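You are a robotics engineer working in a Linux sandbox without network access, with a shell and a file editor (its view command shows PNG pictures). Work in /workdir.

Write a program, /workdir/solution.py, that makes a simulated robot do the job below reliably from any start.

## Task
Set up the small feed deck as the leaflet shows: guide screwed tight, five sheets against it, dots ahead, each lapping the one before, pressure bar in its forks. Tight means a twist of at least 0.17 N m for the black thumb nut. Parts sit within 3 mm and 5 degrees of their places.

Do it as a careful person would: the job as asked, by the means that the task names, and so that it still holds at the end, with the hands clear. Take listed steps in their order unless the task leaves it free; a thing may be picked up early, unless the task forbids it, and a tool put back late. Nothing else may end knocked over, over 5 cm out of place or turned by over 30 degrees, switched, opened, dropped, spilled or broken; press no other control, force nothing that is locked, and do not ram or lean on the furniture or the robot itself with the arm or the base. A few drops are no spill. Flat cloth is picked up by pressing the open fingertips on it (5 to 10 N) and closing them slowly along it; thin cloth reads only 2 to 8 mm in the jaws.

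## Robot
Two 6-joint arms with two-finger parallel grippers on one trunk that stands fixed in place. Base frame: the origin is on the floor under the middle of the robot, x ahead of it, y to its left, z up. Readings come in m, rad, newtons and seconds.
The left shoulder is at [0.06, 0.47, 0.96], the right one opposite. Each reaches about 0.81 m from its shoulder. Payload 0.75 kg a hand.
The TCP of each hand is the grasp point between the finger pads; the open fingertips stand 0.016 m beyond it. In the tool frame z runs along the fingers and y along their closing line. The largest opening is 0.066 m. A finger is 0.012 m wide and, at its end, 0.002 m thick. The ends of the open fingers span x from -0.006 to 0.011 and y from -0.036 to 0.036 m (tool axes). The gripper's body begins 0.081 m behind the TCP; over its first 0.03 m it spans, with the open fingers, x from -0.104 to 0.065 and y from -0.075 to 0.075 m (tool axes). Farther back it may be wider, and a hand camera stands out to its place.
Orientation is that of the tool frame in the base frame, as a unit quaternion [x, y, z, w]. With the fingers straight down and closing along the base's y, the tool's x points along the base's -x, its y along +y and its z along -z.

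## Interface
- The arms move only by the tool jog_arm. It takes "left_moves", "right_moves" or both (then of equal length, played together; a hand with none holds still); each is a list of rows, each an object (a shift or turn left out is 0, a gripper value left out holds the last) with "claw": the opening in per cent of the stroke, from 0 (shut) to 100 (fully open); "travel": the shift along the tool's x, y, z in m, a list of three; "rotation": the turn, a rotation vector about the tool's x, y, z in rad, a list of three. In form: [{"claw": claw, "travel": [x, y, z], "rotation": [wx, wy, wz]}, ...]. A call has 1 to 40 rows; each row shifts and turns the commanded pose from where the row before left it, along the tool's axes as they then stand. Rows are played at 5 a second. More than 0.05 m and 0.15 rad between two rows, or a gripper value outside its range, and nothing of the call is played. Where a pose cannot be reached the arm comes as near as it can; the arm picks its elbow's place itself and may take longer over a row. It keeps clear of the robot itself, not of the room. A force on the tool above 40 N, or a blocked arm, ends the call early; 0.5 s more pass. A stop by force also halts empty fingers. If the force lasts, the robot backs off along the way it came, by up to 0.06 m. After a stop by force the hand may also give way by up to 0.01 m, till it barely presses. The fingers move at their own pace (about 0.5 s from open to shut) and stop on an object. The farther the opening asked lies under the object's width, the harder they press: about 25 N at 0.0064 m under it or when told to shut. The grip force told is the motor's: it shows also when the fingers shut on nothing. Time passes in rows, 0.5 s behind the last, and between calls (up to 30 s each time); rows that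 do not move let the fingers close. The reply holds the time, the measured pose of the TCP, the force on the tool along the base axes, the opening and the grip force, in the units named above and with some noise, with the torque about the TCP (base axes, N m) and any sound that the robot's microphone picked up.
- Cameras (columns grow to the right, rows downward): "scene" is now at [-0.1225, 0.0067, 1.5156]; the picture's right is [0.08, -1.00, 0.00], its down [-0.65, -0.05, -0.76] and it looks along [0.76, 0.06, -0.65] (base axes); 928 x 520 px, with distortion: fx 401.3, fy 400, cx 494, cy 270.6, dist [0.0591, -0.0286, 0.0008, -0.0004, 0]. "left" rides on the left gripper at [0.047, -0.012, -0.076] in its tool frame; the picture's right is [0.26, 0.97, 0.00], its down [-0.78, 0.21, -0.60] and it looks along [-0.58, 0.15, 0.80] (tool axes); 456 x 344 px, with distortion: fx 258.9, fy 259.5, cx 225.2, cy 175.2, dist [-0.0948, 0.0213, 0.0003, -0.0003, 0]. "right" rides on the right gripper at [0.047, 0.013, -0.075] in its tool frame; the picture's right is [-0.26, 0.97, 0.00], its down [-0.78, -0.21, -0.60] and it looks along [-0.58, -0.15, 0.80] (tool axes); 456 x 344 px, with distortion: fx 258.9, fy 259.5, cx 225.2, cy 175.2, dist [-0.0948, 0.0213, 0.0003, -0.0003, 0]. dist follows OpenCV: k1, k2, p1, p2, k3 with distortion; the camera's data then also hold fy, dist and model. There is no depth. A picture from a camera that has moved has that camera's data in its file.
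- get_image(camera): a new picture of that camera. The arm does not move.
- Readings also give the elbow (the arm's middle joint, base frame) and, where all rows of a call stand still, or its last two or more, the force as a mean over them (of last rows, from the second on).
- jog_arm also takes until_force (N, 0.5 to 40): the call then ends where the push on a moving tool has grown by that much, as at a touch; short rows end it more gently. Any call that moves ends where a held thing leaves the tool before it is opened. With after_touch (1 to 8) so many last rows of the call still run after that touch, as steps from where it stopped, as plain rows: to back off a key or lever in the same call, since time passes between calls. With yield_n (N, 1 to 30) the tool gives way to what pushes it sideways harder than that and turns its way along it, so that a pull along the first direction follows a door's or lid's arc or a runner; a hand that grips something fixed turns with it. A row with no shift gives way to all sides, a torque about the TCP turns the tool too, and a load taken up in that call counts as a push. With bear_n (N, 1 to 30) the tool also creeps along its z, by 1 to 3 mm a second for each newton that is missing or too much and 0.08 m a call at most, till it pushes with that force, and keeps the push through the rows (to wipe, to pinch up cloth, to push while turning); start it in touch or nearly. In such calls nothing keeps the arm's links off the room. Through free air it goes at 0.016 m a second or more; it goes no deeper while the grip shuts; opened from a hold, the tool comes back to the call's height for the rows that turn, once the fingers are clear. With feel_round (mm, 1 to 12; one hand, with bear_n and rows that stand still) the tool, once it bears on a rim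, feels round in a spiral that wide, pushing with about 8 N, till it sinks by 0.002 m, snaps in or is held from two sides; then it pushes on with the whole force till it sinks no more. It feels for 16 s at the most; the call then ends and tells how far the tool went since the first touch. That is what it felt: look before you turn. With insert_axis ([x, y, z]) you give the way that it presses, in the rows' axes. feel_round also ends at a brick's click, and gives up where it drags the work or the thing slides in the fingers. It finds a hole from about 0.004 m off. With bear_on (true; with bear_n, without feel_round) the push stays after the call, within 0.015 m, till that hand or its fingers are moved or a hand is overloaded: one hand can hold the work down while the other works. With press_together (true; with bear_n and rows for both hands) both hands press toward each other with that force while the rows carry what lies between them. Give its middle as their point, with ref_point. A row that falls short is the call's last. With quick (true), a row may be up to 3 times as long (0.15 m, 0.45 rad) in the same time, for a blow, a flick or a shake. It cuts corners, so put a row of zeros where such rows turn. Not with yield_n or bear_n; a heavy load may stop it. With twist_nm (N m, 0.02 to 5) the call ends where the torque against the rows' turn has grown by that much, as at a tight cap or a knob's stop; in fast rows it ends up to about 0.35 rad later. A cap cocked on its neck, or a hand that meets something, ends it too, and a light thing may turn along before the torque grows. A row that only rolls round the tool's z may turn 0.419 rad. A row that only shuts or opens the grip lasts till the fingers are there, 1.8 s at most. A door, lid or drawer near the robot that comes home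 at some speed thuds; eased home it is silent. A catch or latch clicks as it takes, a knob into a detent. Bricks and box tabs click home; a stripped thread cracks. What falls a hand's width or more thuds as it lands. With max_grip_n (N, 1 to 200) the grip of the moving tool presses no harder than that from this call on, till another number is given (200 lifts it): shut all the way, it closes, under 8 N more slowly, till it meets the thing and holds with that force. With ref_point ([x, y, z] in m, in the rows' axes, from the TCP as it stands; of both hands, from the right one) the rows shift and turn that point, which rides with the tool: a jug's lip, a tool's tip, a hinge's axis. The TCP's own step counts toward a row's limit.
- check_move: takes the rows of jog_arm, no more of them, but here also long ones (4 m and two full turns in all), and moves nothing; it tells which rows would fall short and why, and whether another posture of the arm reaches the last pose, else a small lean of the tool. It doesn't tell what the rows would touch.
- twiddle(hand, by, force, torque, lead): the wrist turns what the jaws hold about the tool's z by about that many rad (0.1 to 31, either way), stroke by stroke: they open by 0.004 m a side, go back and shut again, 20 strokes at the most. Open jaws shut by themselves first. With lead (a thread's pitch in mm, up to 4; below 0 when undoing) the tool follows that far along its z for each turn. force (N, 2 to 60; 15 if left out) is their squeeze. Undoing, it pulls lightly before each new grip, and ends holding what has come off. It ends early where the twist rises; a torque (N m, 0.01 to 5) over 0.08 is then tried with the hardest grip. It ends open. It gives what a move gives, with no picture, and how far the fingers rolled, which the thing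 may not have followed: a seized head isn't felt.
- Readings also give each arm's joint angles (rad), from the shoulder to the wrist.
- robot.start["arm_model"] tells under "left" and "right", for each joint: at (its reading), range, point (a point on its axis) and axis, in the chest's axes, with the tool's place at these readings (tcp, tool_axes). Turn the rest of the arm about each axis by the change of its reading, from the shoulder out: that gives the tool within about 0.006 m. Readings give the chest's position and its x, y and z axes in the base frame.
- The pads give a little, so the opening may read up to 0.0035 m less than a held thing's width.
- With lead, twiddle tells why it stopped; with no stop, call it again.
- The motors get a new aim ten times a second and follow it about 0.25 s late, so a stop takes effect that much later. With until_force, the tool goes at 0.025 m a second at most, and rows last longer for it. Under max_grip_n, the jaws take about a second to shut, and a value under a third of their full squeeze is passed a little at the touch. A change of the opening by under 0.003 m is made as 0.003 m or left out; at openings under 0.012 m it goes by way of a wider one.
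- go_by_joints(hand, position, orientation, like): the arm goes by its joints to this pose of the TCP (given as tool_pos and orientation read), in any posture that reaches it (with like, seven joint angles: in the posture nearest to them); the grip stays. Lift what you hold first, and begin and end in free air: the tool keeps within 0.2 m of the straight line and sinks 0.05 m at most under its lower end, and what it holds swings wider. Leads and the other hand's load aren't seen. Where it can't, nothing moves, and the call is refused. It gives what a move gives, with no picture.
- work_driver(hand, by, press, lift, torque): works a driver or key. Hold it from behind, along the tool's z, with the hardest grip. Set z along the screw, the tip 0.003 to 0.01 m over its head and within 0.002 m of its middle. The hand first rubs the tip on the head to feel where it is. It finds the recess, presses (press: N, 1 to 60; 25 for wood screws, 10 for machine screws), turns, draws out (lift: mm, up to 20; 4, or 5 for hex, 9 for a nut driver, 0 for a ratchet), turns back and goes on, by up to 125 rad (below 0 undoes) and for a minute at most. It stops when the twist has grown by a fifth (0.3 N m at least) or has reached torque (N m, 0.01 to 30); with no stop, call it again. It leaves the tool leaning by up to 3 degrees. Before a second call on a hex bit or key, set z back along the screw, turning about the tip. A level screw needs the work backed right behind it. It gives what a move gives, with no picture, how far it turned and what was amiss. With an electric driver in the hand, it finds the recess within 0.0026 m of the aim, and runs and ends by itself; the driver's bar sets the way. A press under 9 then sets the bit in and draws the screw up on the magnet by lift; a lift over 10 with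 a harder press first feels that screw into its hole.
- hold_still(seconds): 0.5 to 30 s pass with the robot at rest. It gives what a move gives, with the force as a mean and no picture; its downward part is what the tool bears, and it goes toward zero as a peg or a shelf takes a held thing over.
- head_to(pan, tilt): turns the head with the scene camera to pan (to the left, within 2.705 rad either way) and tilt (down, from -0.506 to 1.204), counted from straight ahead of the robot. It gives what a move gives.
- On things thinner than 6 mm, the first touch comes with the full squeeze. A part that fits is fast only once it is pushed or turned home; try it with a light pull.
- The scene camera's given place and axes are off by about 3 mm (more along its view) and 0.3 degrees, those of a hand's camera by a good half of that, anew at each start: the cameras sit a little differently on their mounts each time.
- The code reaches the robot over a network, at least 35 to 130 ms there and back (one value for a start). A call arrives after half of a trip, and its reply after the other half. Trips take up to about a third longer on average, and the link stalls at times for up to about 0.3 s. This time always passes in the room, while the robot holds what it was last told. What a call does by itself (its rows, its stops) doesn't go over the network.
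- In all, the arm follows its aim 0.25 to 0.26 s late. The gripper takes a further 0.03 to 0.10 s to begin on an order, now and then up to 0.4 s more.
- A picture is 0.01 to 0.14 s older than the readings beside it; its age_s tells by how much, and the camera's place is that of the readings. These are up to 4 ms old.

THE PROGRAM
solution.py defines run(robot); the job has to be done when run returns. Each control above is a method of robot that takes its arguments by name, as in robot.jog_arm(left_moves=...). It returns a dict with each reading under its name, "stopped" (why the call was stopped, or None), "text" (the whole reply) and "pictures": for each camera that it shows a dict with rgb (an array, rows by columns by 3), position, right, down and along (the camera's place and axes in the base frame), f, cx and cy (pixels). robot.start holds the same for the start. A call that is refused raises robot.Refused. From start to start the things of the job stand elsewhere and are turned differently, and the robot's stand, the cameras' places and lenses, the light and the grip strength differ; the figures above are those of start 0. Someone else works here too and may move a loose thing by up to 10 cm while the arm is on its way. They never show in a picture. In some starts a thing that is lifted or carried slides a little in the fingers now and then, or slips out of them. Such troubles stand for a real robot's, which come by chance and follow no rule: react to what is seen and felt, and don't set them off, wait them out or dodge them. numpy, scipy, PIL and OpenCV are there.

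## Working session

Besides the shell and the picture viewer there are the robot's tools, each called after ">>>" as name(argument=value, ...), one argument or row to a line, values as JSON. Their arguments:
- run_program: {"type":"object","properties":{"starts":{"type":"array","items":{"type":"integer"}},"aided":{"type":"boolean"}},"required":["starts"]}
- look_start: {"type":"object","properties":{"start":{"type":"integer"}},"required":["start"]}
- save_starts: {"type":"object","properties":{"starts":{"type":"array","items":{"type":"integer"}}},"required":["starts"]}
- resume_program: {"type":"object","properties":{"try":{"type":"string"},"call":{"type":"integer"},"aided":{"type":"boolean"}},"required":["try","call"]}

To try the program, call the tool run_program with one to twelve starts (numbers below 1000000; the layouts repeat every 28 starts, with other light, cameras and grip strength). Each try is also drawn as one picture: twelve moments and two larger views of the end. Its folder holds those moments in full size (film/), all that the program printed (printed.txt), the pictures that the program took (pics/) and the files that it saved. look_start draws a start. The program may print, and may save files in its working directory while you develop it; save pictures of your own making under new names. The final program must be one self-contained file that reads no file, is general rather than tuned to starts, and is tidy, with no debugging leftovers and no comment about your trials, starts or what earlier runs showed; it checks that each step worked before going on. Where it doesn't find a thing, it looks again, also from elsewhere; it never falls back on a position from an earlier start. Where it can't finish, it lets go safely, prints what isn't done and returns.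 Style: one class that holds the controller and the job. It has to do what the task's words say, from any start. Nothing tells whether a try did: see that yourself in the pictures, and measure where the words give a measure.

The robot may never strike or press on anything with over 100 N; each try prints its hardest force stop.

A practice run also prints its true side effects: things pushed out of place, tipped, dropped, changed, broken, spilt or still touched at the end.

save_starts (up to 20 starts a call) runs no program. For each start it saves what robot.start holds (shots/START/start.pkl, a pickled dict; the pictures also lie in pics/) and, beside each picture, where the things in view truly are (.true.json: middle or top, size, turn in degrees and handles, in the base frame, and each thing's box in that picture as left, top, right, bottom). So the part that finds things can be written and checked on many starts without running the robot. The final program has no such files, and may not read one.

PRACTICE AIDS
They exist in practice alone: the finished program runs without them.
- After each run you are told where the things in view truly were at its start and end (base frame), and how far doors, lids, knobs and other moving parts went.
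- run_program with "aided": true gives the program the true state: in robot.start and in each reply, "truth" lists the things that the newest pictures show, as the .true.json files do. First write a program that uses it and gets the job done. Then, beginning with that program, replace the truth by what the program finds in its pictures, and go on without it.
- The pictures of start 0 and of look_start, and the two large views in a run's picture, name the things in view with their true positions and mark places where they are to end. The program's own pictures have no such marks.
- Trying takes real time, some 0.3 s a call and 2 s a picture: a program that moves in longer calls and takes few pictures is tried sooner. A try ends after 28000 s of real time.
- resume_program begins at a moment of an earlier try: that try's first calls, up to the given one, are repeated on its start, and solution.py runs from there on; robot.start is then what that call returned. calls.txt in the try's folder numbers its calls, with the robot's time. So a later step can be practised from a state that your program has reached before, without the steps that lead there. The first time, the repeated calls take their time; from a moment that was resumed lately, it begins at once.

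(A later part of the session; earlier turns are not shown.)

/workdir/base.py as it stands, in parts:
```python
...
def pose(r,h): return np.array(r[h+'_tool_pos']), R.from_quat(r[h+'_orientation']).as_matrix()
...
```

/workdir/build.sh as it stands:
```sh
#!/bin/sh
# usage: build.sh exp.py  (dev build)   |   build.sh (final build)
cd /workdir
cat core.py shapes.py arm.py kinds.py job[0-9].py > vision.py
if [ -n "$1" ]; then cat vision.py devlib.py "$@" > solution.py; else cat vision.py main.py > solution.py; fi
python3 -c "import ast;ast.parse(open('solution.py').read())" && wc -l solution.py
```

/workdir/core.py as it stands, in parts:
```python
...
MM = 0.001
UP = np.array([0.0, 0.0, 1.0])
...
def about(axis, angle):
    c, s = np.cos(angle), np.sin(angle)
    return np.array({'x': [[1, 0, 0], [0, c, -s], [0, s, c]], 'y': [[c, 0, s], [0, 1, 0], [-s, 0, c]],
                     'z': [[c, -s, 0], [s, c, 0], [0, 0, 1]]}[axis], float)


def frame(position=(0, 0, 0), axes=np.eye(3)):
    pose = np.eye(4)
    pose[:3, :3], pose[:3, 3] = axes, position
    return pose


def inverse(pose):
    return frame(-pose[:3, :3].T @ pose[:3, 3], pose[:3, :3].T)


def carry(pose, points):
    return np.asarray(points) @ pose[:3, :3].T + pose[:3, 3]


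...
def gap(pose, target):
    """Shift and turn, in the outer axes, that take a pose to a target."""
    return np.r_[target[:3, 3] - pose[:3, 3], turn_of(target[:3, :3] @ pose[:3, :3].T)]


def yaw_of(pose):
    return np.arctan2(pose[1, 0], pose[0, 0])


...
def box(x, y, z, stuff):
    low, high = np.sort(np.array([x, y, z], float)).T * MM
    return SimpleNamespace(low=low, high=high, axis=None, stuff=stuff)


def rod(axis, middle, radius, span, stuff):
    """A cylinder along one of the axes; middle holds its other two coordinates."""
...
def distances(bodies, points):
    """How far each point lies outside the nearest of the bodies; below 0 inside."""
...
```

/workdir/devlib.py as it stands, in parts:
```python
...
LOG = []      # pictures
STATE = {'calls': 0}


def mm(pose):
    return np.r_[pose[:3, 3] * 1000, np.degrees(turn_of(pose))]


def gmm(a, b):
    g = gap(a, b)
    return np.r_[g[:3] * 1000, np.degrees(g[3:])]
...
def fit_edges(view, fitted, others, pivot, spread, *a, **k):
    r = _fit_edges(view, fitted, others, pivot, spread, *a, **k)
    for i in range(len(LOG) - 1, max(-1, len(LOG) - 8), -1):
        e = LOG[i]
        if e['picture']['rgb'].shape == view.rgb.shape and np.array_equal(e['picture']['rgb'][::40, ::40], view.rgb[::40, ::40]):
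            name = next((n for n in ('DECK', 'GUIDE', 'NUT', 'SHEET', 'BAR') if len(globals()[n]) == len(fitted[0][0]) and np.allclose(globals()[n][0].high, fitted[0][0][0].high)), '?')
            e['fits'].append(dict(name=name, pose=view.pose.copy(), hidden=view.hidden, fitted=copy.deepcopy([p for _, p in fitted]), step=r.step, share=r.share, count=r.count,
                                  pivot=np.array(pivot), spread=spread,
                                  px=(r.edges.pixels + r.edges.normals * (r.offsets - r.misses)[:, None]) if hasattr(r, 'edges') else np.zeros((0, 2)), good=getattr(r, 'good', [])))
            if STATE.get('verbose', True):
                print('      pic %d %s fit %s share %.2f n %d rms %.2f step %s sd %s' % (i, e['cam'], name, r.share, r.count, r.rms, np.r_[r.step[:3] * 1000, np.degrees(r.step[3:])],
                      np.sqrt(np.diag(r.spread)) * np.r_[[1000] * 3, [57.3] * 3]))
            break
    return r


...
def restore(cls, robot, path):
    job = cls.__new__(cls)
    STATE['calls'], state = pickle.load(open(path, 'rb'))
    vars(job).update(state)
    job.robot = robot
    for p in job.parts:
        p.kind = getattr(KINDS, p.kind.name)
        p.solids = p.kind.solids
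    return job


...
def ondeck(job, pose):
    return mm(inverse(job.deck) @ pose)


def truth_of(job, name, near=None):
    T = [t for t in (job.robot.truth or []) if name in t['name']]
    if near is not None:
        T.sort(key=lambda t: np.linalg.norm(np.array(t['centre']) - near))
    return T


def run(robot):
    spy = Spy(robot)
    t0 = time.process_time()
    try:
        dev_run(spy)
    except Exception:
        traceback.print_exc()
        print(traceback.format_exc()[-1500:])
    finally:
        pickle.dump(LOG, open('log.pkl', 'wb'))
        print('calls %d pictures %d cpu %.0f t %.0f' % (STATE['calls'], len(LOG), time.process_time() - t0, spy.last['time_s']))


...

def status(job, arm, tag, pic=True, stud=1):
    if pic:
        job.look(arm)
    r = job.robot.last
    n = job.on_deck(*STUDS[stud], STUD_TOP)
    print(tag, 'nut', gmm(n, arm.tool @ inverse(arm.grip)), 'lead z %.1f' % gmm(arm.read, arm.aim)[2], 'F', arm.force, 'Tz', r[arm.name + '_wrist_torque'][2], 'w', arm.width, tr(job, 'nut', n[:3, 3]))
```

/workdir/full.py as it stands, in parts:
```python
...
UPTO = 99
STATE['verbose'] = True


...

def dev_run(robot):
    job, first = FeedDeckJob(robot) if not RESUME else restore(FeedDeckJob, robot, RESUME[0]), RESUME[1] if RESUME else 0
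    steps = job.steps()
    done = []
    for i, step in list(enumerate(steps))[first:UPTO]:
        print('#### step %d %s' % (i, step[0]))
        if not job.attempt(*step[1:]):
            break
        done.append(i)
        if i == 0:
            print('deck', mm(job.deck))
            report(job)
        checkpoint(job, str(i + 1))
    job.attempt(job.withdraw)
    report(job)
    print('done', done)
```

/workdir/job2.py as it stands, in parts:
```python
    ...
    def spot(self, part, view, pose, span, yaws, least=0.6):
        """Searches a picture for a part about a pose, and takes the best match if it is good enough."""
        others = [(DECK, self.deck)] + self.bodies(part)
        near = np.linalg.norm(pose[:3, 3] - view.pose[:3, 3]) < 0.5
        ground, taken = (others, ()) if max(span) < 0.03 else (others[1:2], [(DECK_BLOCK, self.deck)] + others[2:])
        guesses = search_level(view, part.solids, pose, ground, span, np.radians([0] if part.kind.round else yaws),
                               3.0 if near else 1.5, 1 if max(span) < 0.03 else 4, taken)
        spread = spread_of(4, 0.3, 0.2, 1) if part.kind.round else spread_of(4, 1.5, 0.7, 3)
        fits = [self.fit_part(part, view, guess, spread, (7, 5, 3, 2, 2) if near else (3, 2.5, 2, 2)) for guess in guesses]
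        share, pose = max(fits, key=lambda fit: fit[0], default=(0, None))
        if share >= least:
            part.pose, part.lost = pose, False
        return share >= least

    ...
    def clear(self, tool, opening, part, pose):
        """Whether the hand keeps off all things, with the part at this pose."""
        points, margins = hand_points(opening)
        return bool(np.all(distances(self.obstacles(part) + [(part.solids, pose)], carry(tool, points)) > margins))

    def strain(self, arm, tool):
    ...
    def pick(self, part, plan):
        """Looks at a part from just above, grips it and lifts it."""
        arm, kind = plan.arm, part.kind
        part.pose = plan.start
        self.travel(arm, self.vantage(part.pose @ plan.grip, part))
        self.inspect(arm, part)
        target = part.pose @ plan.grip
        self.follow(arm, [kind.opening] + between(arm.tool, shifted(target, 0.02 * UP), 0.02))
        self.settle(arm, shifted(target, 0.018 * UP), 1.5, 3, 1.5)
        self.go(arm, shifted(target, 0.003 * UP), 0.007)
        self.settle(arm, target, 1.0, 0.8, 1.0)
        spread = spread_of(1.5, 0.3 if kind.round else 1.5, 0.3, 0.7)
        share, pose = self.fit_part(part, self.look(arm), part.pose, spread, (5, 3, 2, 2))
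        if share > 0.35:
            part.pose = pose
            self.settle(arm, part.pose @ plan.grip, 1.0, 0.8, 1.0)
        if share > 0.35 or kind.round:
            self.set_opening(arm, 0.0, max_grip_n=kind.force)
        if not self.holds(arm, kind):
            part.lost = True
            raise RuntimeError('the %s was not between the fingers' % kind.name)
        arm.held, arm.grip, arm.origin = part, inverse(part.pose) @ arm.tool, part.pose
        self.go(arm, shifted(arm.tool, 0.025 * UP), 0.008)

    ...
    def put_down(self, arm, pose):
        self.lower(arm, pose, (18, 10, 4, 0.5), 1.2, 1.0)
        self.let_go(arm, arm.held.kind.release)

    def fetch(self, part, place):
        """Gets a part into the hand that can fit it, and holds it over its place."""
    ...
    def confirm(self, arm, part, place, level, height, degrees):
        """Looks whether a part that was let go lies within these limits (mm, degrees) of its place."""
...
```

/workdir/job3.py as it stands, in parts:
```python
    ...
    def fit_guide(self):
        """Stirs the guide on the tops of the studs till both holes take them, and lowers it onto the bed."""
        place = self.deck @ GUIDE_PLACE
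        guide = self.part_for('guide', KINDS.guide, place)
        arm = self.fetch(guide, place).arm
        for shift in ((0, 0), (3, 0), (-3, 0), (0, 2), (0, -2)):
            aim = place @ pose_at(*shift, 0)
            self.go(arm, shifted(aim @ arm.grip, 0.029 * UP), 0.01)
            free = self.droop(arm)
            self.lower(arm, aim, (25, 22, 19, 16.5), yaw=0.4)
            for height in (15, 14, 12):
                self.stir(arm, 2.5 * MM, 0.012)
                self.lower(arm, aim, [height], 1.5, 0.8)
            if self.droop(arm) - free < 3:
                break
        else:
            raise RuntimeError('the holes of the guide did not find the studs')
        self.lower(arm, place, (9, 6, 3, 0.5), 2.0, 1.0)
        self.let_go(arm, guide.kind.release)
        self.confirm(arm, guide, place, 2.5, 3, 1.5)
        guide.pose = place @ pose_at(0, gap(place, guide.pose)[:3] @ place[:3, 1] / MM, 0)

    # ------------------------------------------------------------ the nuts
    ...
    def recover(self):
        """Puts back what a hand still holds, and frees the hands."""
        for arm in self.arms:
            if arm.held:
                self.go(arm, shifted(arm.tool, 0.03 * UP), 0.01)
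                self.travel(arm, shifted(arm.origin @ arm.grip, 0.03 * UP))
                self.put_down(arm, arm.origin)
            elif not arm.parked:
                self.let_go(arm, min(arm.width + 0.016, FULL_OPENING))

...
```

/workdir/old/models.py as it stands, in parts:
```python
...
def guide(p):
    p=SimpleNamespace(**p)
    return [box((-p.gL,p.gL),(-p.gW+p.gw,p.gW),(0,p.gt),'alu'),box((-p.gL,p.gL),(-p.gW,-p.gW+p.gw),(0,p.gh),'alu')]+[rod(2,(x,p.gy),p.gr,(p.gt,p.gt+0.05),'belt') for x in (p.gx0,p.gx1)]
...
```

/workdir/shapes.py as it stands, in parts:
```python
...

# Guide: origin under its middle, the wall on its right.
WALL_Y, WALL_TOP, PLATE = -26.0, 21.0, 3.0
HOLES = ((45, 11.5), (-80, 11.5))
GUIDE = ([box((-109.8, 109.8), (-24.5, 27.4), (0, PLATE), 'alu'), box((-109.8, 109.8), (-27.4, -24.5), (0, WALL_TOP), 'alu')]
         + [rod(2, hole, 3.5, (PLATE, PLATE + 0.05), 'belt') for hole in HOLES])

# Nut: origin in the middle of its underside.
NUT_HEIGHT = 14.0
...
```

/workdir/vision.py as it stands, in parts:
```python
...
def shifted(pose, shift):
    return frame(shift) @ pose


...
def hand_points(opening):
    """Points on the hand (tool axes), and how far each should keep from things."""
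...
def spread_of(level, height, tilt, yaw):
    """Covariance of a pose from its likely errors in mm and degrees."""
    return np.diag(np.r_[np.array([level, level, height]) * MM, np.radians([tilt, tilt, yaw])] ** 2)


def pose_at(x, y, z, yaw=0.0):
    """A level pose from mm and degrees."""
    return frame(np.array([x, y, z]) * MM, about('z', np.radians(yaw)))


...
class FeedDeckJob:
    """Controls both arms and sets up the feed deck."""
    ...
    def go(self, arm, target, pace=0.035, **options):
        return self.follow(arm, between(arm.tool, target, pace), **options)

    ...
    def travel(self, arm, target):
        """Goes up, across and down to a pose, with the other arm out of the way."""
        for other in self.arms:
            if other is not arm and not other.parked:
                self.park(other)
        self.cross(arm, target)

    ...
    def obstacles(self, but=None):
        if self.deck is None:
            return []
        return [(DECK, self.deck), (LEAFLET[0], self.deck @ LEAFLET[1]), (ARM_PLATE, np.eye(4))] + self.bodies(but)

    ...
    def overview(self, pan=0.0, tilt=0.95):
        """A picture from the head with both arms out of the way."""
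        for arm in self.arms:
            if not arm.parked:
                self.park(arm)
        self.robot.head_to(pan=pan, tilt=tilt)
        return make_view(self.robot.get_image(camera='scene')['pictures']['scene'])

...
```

View /workdir/v/a.png

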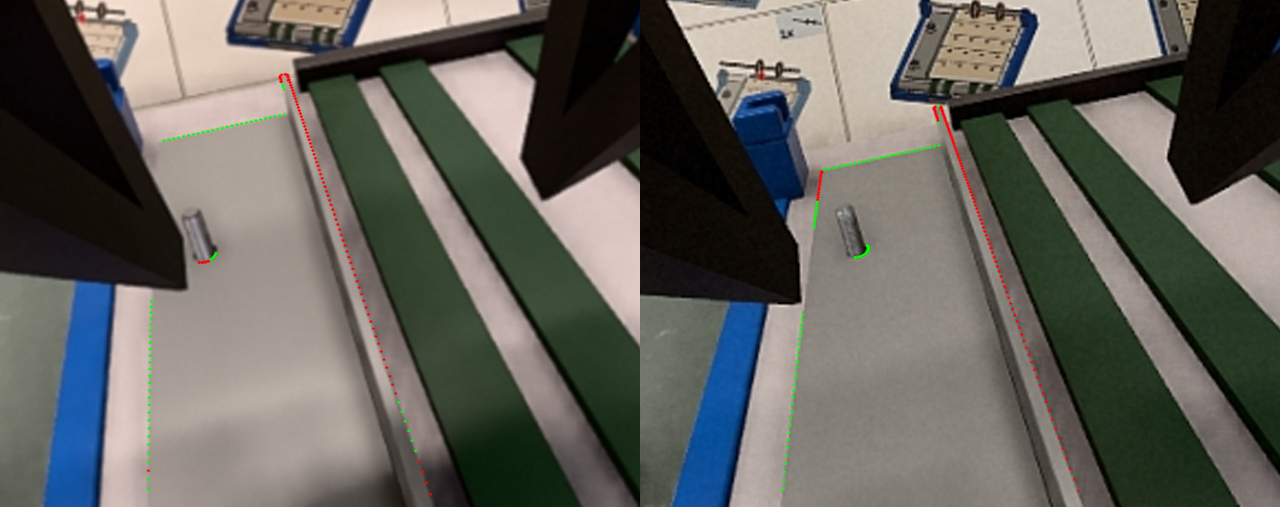

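```bash
cd /workdir && python3 - <<'EOF'
s=open('shapes.py').read()
s=s.replace("""         + [rod(2, hole, 3.5, (PLATE, PLATE + 0.05), 'belt') for hole in HOLES])
""","""         + [rod(2, hole, 3.5, (PLATE, PLATE + 0.05), 'belt') for hole in HOLES])
FITTED_GUIDE = [GUIDE[0], box((-109.8, 109.8), (-27.4, -24.5), (0, WALL_TOP), 'any')]
""").replace("# Guide: origin under its middle, the wall on its right.","# Guide: origin under its middle, the wall on its right. On the bed, the wall's shadow blurs its edges.")
open('shapes.py','w').write(s)

s=open('job2.py').read()
s=s.replace("""        spread = spread_of(4, 0.3, 0.2, 1) if part.kind.round else spread_of(4, 1.5, 0.7, 3)
""","""        guesses += [pose] * (max(span) < 0.03)
        spread = spread_of(4, 0.3, 0.2, 1) if part.kind.round else spread_of(4, 1.5, 0.7, 3)
""")
s=s.replace("""        points, margins = hand_points(opening)
        return bool(np.all(distances(self.obstacles(part) + [(part.solids, pose)], carry(tool, points)) > margins))""",
"""        points, margins = hand_points(opening)
        itself = [] if any(arm.held is part for arm in self.arms) else [(part.solids, pose)]
        return bool(np.all(distances(self.obstacles(part) + itself, carry(tool, points)) > margins))""")
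s=s.replace("arm.held, arm.grip, arm.origin = part, inverse(part.pose) @ arm.tool, part.pose","arm.held, arm.grip, arm.origin = part, inverse(part.pose) @ arm.tool, (part.pose, arm.tool)")
open('job2.py','w').write(s)

s=open('job3.py').read()
s=s.replace("""                self.go(arm, shifted(arm.tool, 0.03 * UP), 0.01)
                self.travel(arm, shifted(arm.origin @ arm.grip, 0.03 * UP))
                self.put_down(arm, arm.origin)""","""                pose, tool = arm.origin
                self.go(arm, shifted(arm.tool, 0.03 * UP), 0.01)
                self.travel(arm, shifted(tool, 0.03 * UP))
                arm.grip = inverse(pose) @ tool
                self.put_down(arm, shifted(pose, 2 * MM * UP))""")
s=s.replace("""        self.confirm(arm, guide, place, 2.5, 3, 1.5)
        guide.pose = place @ pose_at(0, gap(place, guide.pose)[:3] @ place[:3, 1] / MM, 0)
""","""        guide.solids = FITTED_GUIDE
        self.confirm(arm, guide, place, 2.5, 3, 1.5)
        guide.pose = place
""")
s=s.replace("""        arm = self.fetch(guide, place).arm
""","""        guide.solids = GUIDE
        arm = self.fetch(guide, place).arm
""")
open('job3.py','w').write(s)

s=open('devlib.py').read()
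s=s.replace("STATE = {'calls': 0}","""STATE = {'calls': 0}
_print = print
TRACE = open('trace.txt', 'w')


def print(*a, loud=False, **k):
    _print(*a, file=TRACE, flush=True, **k)
    if loud or STATE.get('loud', True) or str(a[0]).startswith(('Setback', 'Not done', 'The feed')):
        _print(*a, **k)""")
s=s.replace("('DECK', 'GUIDE', 'NUT', 'SHEET', 'BAR') if","('DECK', 'GUIDE', 'FITTED_GUIDE', 'NUT', 'SHEET', 'BAR') if")
s=s.replace("        print(traceback.format_exc()[-1500:])","        print(traceback.format_exc()[-700:], loud=True)").replace("        traceback.print_exc()\n","")
s=s.replace("""time.process_time() - t0, spy.last['time_s']))""","""time.process_time() - t0, spy.last['time_s']), loud=True)""")
s=s.replace("        p.solids = p.kind.solids\n","")
s=s[:s.index("def status(")].rstrip()+"\n"
open('devlib.py','w').write(s)

s=open('full.py').read()
s=s.replace("STATE['verbose'] = True","STATE['verbose'] = True\nSTATE['loud'] = False")
s=s.replace("def dev_run(robot):","""CENTRE = dict(guide=(0, 0, 10.5), nut=(0, 0, 7), sheet=(0, 0, 1.3), bar=(0, 0, 0))
_play = FeedDeckJob.play


def held_error(job, arm, part):
    c = carry(part.pose, np.array(CENTRE[part.kind.name]) * MM)
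    T = truth_of(job, part.kind.name, c)
    d = [t for t in (job.robot.truth or []) if t['name'] == 'small feed deck']
    if d:
        STATE['deck_off'] = np.array(d[0]['centre']) - carry(job.deck, [0, 0, 0.038])
    if not T or np.linalg.norm(T[0]['centre'] - c) > 0.2:
        return None
    return np.r_[(T[0]['centre'] - c - STATE.get('deck_off', 0)) * 1000, T[0]['tilt'], np.degrees(np.arccos(min(part.pose[2, 2], 1))), T[0]['yaw'], np.degrees(yaw_of(part.pose))]


def play(self, arm, aims, **options):
    part = arm.held
    try:
        return _play(self, arm, aims, **options)
    finally:
        if part and self.robot.truth:
            e = held_error(self, arm, part)
            if e is not None:
                print('         held %d %s err %s w %.1f z %.0f' % (STATE['calls'], part.kind.name, e.round(1), 1000 * arm.width, ondeck(self, part.pose)[2]))


FeedDeckJob.play = play


def verdict(job):
    job.overview()
    T = job.robot.truth
    if not T:
        return
    d = [t for t in T if t['name'] == 'small feed deck'][0]
    D = frame([d['centre'][0], d['centre'][1], 0.736], about('z', yaw_of(job.deck)))
    out = []
    for name, places in (('guide', [(2.0, 78.5, 46)]), ('nut', [(47.4, 90, 46), (-77.6, 90, 46)]), ('bar', [(107.3, 0, 66.5)]),
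                         ('sheet', [(100 - 45 * k, -30, 44 if k else 42) for k in range(5)])):
        P = [carry(inverse(D), t['centre']) * 1000 for t in T if name in t['name']]
        for place in places:
            if P:
                e = min((p - place for p in P), key=np.linalg.norm)
                out.append('%s%s' % (name[0], '.' if np.hypot(*e[:2]) < 2 and abs(e[2]) < 1.2 else e.round().astype(int).tolist()))
            else:
                out.append(name[0] + '?')
    print(' '.join(out), loud=True)


def dev_run(robot):""")
s=s.replace("    print('done', done)","    print('done', done[-1:], loud=True)\n    verdict(job)")
open('full.py','w').write(s)
EOF
./build.sh full.py
```

```text
1636 solution.py
```

>>> run_program(
  starts=[12,16,3,21],
  aided=true,
)

```text
start 12: the program ran to its end; ended at 222 s after 134 calls; force stops 0; side effects: none; picture: runs/037_start12/film.png
truly, at the start (base frame, m): small feed deck middle [0.575, -0.1, 0.774], turned -89.0 degrees; aluminium guide middle [0.572, -0.295, 0.746], turned -89.0 degrees; small tag sheet middle [0.509, 0.089, 0.746], turned 3.0 degrees; small tag sheet middle [0.508, 0.173, 0.746], turned 0.0 degrees; small tag sheet middle [0.507, 0.257, 0.746], turned 2.0 degrees; small tag sheet middle [0.688, 0.149, 0.746], turned -1.0 degrees; small tag sheet middle [0.687, 0.233, 0.746], turned 2.0 degrees; pressure bar middle [0.604, -0.449, 0.758], turned 1.0 degrees; black thumb nut middle [0.426, -0.425, 0.743], turned -171.0 degrees; black thumb nut middle [0.556, -0.396, 0.743], turned -51.0 degrees
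truly, at the end (base frame, m): small feed deck middle [0.575, -0.1, 0.774], turned -89.0 degrees; aluminium guide middle [0.576, -0.022, 0.782], turned -89.0 degrees; small tag sheet middle [0.509, 0.089, 0.746], turned 3.0 degrees; small tag sheet middle [0.508, 0.173, 0.746], turned 0.0 degrees; small tag sheet middle [0.507, 0.257, 0.746], turned 2.0 degrees; small tag sheet middle [0.688, 0.149, 0.746], turned -1.0 degrees; small tag sheet middle [0.687, 0.233, 0.746], turned 2.0 degrees; pressure bar middle [0.604, -0.449, 0.758], turned 1.0 degrees; black thumb nut middle [0.426, -0.425, 0.743], turned -171.0 degrees; black thumb nut middle [0.622, -0.01, 0.788], turned 3.0 degrees; folded red t-shirt middle [0.531, -0.625, 0.761], turned -89.0 degrees; folded red t-shirt middle [0.53, -0.633, 0.74], turned -91.0 degrees
Setback: the nut slipped out of the fingers.
Setback: no hand can turn the nut.
Setback: no hand can turn the nut.
Setback: no hand can turn the nut.
Setback: no hand can turn the nut.
Setback: no hand can turn the nut.
done [2]
g. n[0, 0, 6] n[125, 0, 6] b[-82, -349, -44] s[-164, 220, -32] s[-119, 220, -34] s[-74, 220, -34] s[-29, 220, -34] s[16, 220, -34]
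calls 134 pictures 24 cpu 41 t 222

start 16: the program ran to its end; ended at 788 s after 376 calls; force stops 0; side effects: none; picture: runs/037_start16/film.png
truly, at the start (base frame, m): small feed deck middle [0.493, 0.051, 0.774], turned -89.0 degrees; aluminium guide middle [0.493, -0.144, 0.746], turned -89.0 degrees; small tag sheet middle [0.423, 0.24, 0.746], turned 3.0 degrees; small tag sheet middle [0.421, 0.324, 0.746], turned 0.0 degrees; small tag sheet middle [0.419, 0.408, 0.746], turned 2.0 degrees; small tag sheet middle [0.602, 0.302, 0.746], turned -1.0 degrees; small tag sheet middle [0.6, 0.386, 0.746], turned 2.0 degrees; pressure bar middle [0.587, -0.296, 0.758], turned -4.0 degrees; black thumb nut middle [0.596, -0.227, 0.743], turned -91.0 degrees; black thumb nut middle [0.644, -0.208, 0.743], turned -27.0 degrees
truly, at the end (base frame, m): small feed deck middle [0.493, 0.052, 0.774], turned -88.0 degrees; aluminium guide middle [0.494, 0.13, 0.782], turned -89.0 degrees; small tag sheet middle [0.423, 0.24, 0.746], turned 3.0 degrees; small tag sheet middle [0.421, 0.324, 0.746], turned 0.0 degrees; small tag sheet middle [0.419, 0.408, 0.746], turned 2.0 degrees; small tag sheet middle [0.592, 0.022, 0.778], turned -88.0 degrees; small tag sheet middle [0.6, 0.386, 0.746], turned 2.0 degrees; pressure bar middle [0.587, -0.296, 0.758], turned -3.0 degrees; black thumb nut middle [0.538, 0.143, 0.782], turned -69.0 degrees; black thumb nut middle [0.413, 0.139, 0.782], turned 26.0 degrees; folded red t-shirt middle [0.481, -0.475, 0.761], turned -89.0 degrees; folded red t-shirt middle [0.48, -0.483, 0.74], turned -91.0 degrees
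Setback: the guide slipped out of the fingers.
Setback: the sheet lies 2.7 mm off its place.
Setback: no hand can take the sheet to its place.
Setback: the sheet was not found.
Setback: the sheet was not found.
Setback: the sheet was not found.
done [5]
g. n. n. b[-22, -350, -44] s[-2, -2, 0] s[43, -2, -2] s[88, -2, -2] s[133, -2, -2] s[178, -2, -2]
calls 376 pictures 47 cpu 68 t 788

start 3: the program ran to its end; ended at 958 s after 559 calls; force stops 0; side effects: none; picture: runs/037_start3/film.png
truly, at the start (base frame, m): small feed deck middle [0.527, -0.15, 0.774], turned -90.0 degrees; aluminium guide middle [0.522, -0.345, 0.746], turned -90.0 degrees; small tag sheet middle [0.462, 0.04, 0.746], turned 2.0 degrees; small tag sheet middle [0.462, 0.124, 0.746], turned -1.0 degrees; small tag sheet middle [0.462, 0.208, 0.746], turned 1.0 degrees; small tag sheet middle [0.642, 0.098, 0.746], turned -2.0 degrees; small tag sheet middle [0.642, 0.182, 0.746], turned 1.0 degrees; pressure bar middle [0.552, -0.499, 0.758], turned 0.0 degrees; black thumb nut middle [0.604, -0.41, 0.743], turned 167.0 degrees; black thumb nut middle [0.645, -0.42, 0.743], turned 179.0 degrees; feed deck board middle [0.632, -0.15, 0.742], turned -90.0 degrees
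truly, at the end (base frame, m): small feed deck middle [0.527, -0.15, 0.774], turned -90.0 degrees; aluminium guide middle [0.53, -0.072, 0.782], turned -90.0 degrees; small tag sheet middle [0.628, -0.18, 0.778], turned -90.0 degrees; small tag sheet middle [0.492, -0.18, 0.78], turned -90.0 degrees; small tag sheet middle [0.447, -0.18, 0.78], turned -90.0 degrees; small tag sheet middle [0.537, -0.18, 0.78], turned -90.0 degrees; small tag sheet middle [0.583, -0.18, 0.78], turned -90.0 degrees; pressure bar middle [0.633, -0.15, 0.802], turned -90.0 degrees; black thumb nut middle [0.574, -0.06, 0.782], turned -159.0 degrees; black thumb nut middle [0.449, -0.06, 0.782], turned 176.0 degrees; folded red t-shirt middle [0.531, -0.675, 0.761], turned -89.0 degrees; folded red t-shirt middle [0.53, -0.683, 0.74], turned -91.0 degrees
done [11]
g. n. n. b. s. s. s. s. s.
calls 559 pictures 69 cpu 73 t 958

start 21: the program ran to its end; ended at 791 s after 384 calls; force stops 0; side effects: fd sheet1 on the floor; picture: runs/037_start21/film.png
truly, at the start (base frame, m): small feed deck middle [0.482, 0.057, 0.774], turned -91.0 degrees; aluminium guide middle [0.473, -0.138, 0.746], turned -91.0 degrees; small tag sheet middle [0.42, 0.248, 0.746], turned 1.0 degrees; small tag sheet middle [0.421, 0.332, 0.746], turned -2.0 degrees; small tag sheet middle [0.423, 0.416, 0.746], turned 0.0 degrees; small tag sheet middle [0.601, 0.303, 0.746], turned -3.0 degrees; small tag sheet middle [0.602, 0.387, 0.746], turned 0.0 degrees; pressure bar middle [0.501, -0.292, 0.758], turned -1.0 degrees; black thumb nut middle [0.638, -0.233, 0.743], turned -155.0 degrees; black thumb nut middle [0.379, -0.228, 0.743], turned -43.0 degrees; feed deck board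 middle [0.587, 0.055, 0.742], turned -91.0 degrees; feed deck leaflet middle [0.762, 0.053, 0.869], turned -91.0 degrees
truly, at the end (base frame, m): 
Setback: the sheet is not where it should be.
Setback: the sheet was not found.
Setback: the sheet was not found.
Setback: the sheet was not found.
Setback: the sheet was not found.
done [7]
calls 384 pictures 55 cpu 79 t 791
```

```bash
cd /workdir; sed -n '/step 8/,$p' runs/037_start21/trace.txt | grep -v "scene fit" | cut -c1-190 | head -40;  sed -n '/step 7/,/step 8/p' runs/037_start21/trace.txt | grep "inspect\|plan"
```

```text
#### step 8 sheet 3
  [338-338] plan left cost 0.5 staged False grip [ -4.52   0.    14.25 178.46  -0.    23.49] end [  9.9  -29.8   47.03   6.53  -6.53 -89.83]
  [338-339] travel 
      pic 45 left fit DECK share 0.52 n 15 rms 0.47 step [-0.02  0.8  -0.85  0.16 -0.01  0.02] sd [1.06 0.67 0.74 0.16 0.18 0.17]
      pic 45 left fit SHEET share 0.98 n 385 rms 0.38 step [ 0.06 -1.15 -0.47  0.22 -0.08  0.11] sd [0.16 0.06 0.31 0.54 0.28 0.08]
      pic 45 left fit SHEET share 0.98 n 385 rms 0.38 step [-1.91 -1.15 -0.48  0.21 -0.08  0.11] sd [0.16 0.06 0.31 0.54 0.28 0.08]
  [339-340] inspect sheet [-64.33 274.06   9.07   0.54  -0.29  -0.95] est [420.52 339.49 742.81] true [([0.421, 0.332, 0.746], -2.0, 0)]
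  [341-342] settle True [-0.21 -0.03  0.83  0.3  -0.04 -0.39]
  [343-345] settle True [ 0.7  -0.01  0.49 -0.22 -0.25  0.03]
      pic 46 left fit SHEET share 0.87 n 308 rms 0.46 step [-0.34 -0.41 -0.25 -0.01  0.13 -0.07] sd [0.1  0.04 0.14 0.24 0.12 0.06]
  [346-346] settle True [ 0.93 -0.13  0.62 -0.08 -0.3   0.12]
         held 348 sheet err [-0.8  0.5  0.7  0.   0.8 -3.  -2.9] w 53.5 z 34
  [338-348] pick 
         held 349 sheet err [  0.6   0.7  -0.3   3.    3.7 -32.  -31.2] w 53.5 z 78
  [348-349] travel 
      pic 47 left fit DECK share 0.80 n 45 rms 0.33 step [-0.18  0.01 -0.61  0.03 -0.05 -0.1 ] sd [0.38 0.3  0.6  0.18 0.17 0.13]
      pic 47 left fit SHEET share 0.85 n 253 rms 0.49 step [ 0.12  0.12  0.55  0.41 -0.93 -0.15] sd [0.1  0.1  0.17 0.33 0.34 0.06]
      pic 47 left fit SHEET share 0.84 n 252 rms 0.48 step [ 0.11  0.12  0.55  0.42 -0.95 -0.16] sd [0.1  0.1  0.18 0.33 0.34 0.06]
  [349-350] check_hold held [-41.22 176.46  79.25   4.11  -2.49 -30.37] w 53.5 F [-4.7, 3.6, 1.0]
         held 351 sheet err [  0.1   0.7  -1.2   6.    7.4 -36.  -35.6] w 53.5 z 79
         held 352 sheet err [  0.    0.   -0.8   7.    8.5 -37.  -36.5] w 53.5 z 78
  [350-352] settle False [-43.99 201.05  10.42  -0.8   -0.58  54.41]
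         held 353 sheet err [  0.    0.5  -1.4   7.    8.9 -37.  -36.8] w 53.5 z 77
         held 354 sheet err [  0.1   0.7  -1.6   8.    9.4 -37.  -37. ] w 53.5 z 77
  [352-354] settle False [-43.07 203.21  18.22   0.09  -1.16  53.92]
         held 355 sheet err [ -0.5   0.3  -1.1  10.   11.2 -38.  -38.1] w 53.5 z 77
         held 356 sheet err [ -0.6   0.3  -0.9  11.   12.  -39.  -38.9] w 53.5 z 75
  [354-356] settle False [-44.38 213.    21.52   2.97  -2.76  51.98]
  [350-356] lower held [-35.3  183.34  74.59  11.99  -2.54 -37.96] w 53.5 F [3.6, -2.9, -2.0]
      pic 48 left fit DECK share 0.66 n 59 rms 0.27 step [ 0.02  0.12 -0.11  0.   -0.01 -0.04] sd [0.6  0.3  0.66 0.18 0.17 0.09]
      pic 48 left fit SHEET share 0.84 n 272 rms 0.46 step [-0.03 -0.03 -0.    0.2   0.   -0.02] sd [0.09 0.11 0.16 0.3  0.33 0.06]
      pic 48 left fit SHEET share 0.84 n 272 rms 0.46 step [-0.04 -0.02 -0.01  0.21  0.   -0.02] sd [0.09 0.11 0.16 0.3  0.33 0.06]
  [356-357] check_hold held [-35.73 183.08  74.92  12.34  -2.49 -37.94] w 53.5 F [3.6, -2.9, -2.0]
         held 358 sheet err [-0.5  0.4 -1.2 28.  26.6 -5.  -5.6] w 53.5 z 82
         held 359 sheet err [ -0.8   0.2  -1.1  24.   22.6 -20.  -19.8] w 53.5 z 83
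  [357-359] settle False [-191.88   88.58   33.65  -14.06   29.64   70.66]
  [357-359] lower held [-184.34   50.36   82.92  -20.97    8.56  -17.65] w 53.5 F [3.7, -4.5, -3.9]
         held 360 sheet err [ -0.1   0.6  -0.9  23.   21.  -23.  -22.7] w 53.5 z 83
         held 361 sheet err [ -0.5   0.4  -0.6  21.   19.4 -25.  -25.5] w 53.5 z 87
         held 362 sheet err [ -0.8   0.3  -1.2  20.   17.9 -27.  -27.6] w 53.5 z 88
  [311-311] plan left cost 1.0 staged False grip [-11.89   0.    15.71   0.   158.     0.  ] end [ 54.9  -29.8   47.03   6.53  -6.53 -89.83]
  [312-313] inspect sheet [114.21 248.5    9.37   0.12   0.07  -2.05] est [598.61 310.98 743.1 ] true [([0.6, 0.303, 0.746], -3.0, 0)]
  [337-338] inspect sheet [ 55.08 -31.27  43.37   2.63  -2.42 -89.9 ] est [534.87  32.23 777.1 ] true [([0.536, 0.025, 0.78], -91.0, 3)]
```

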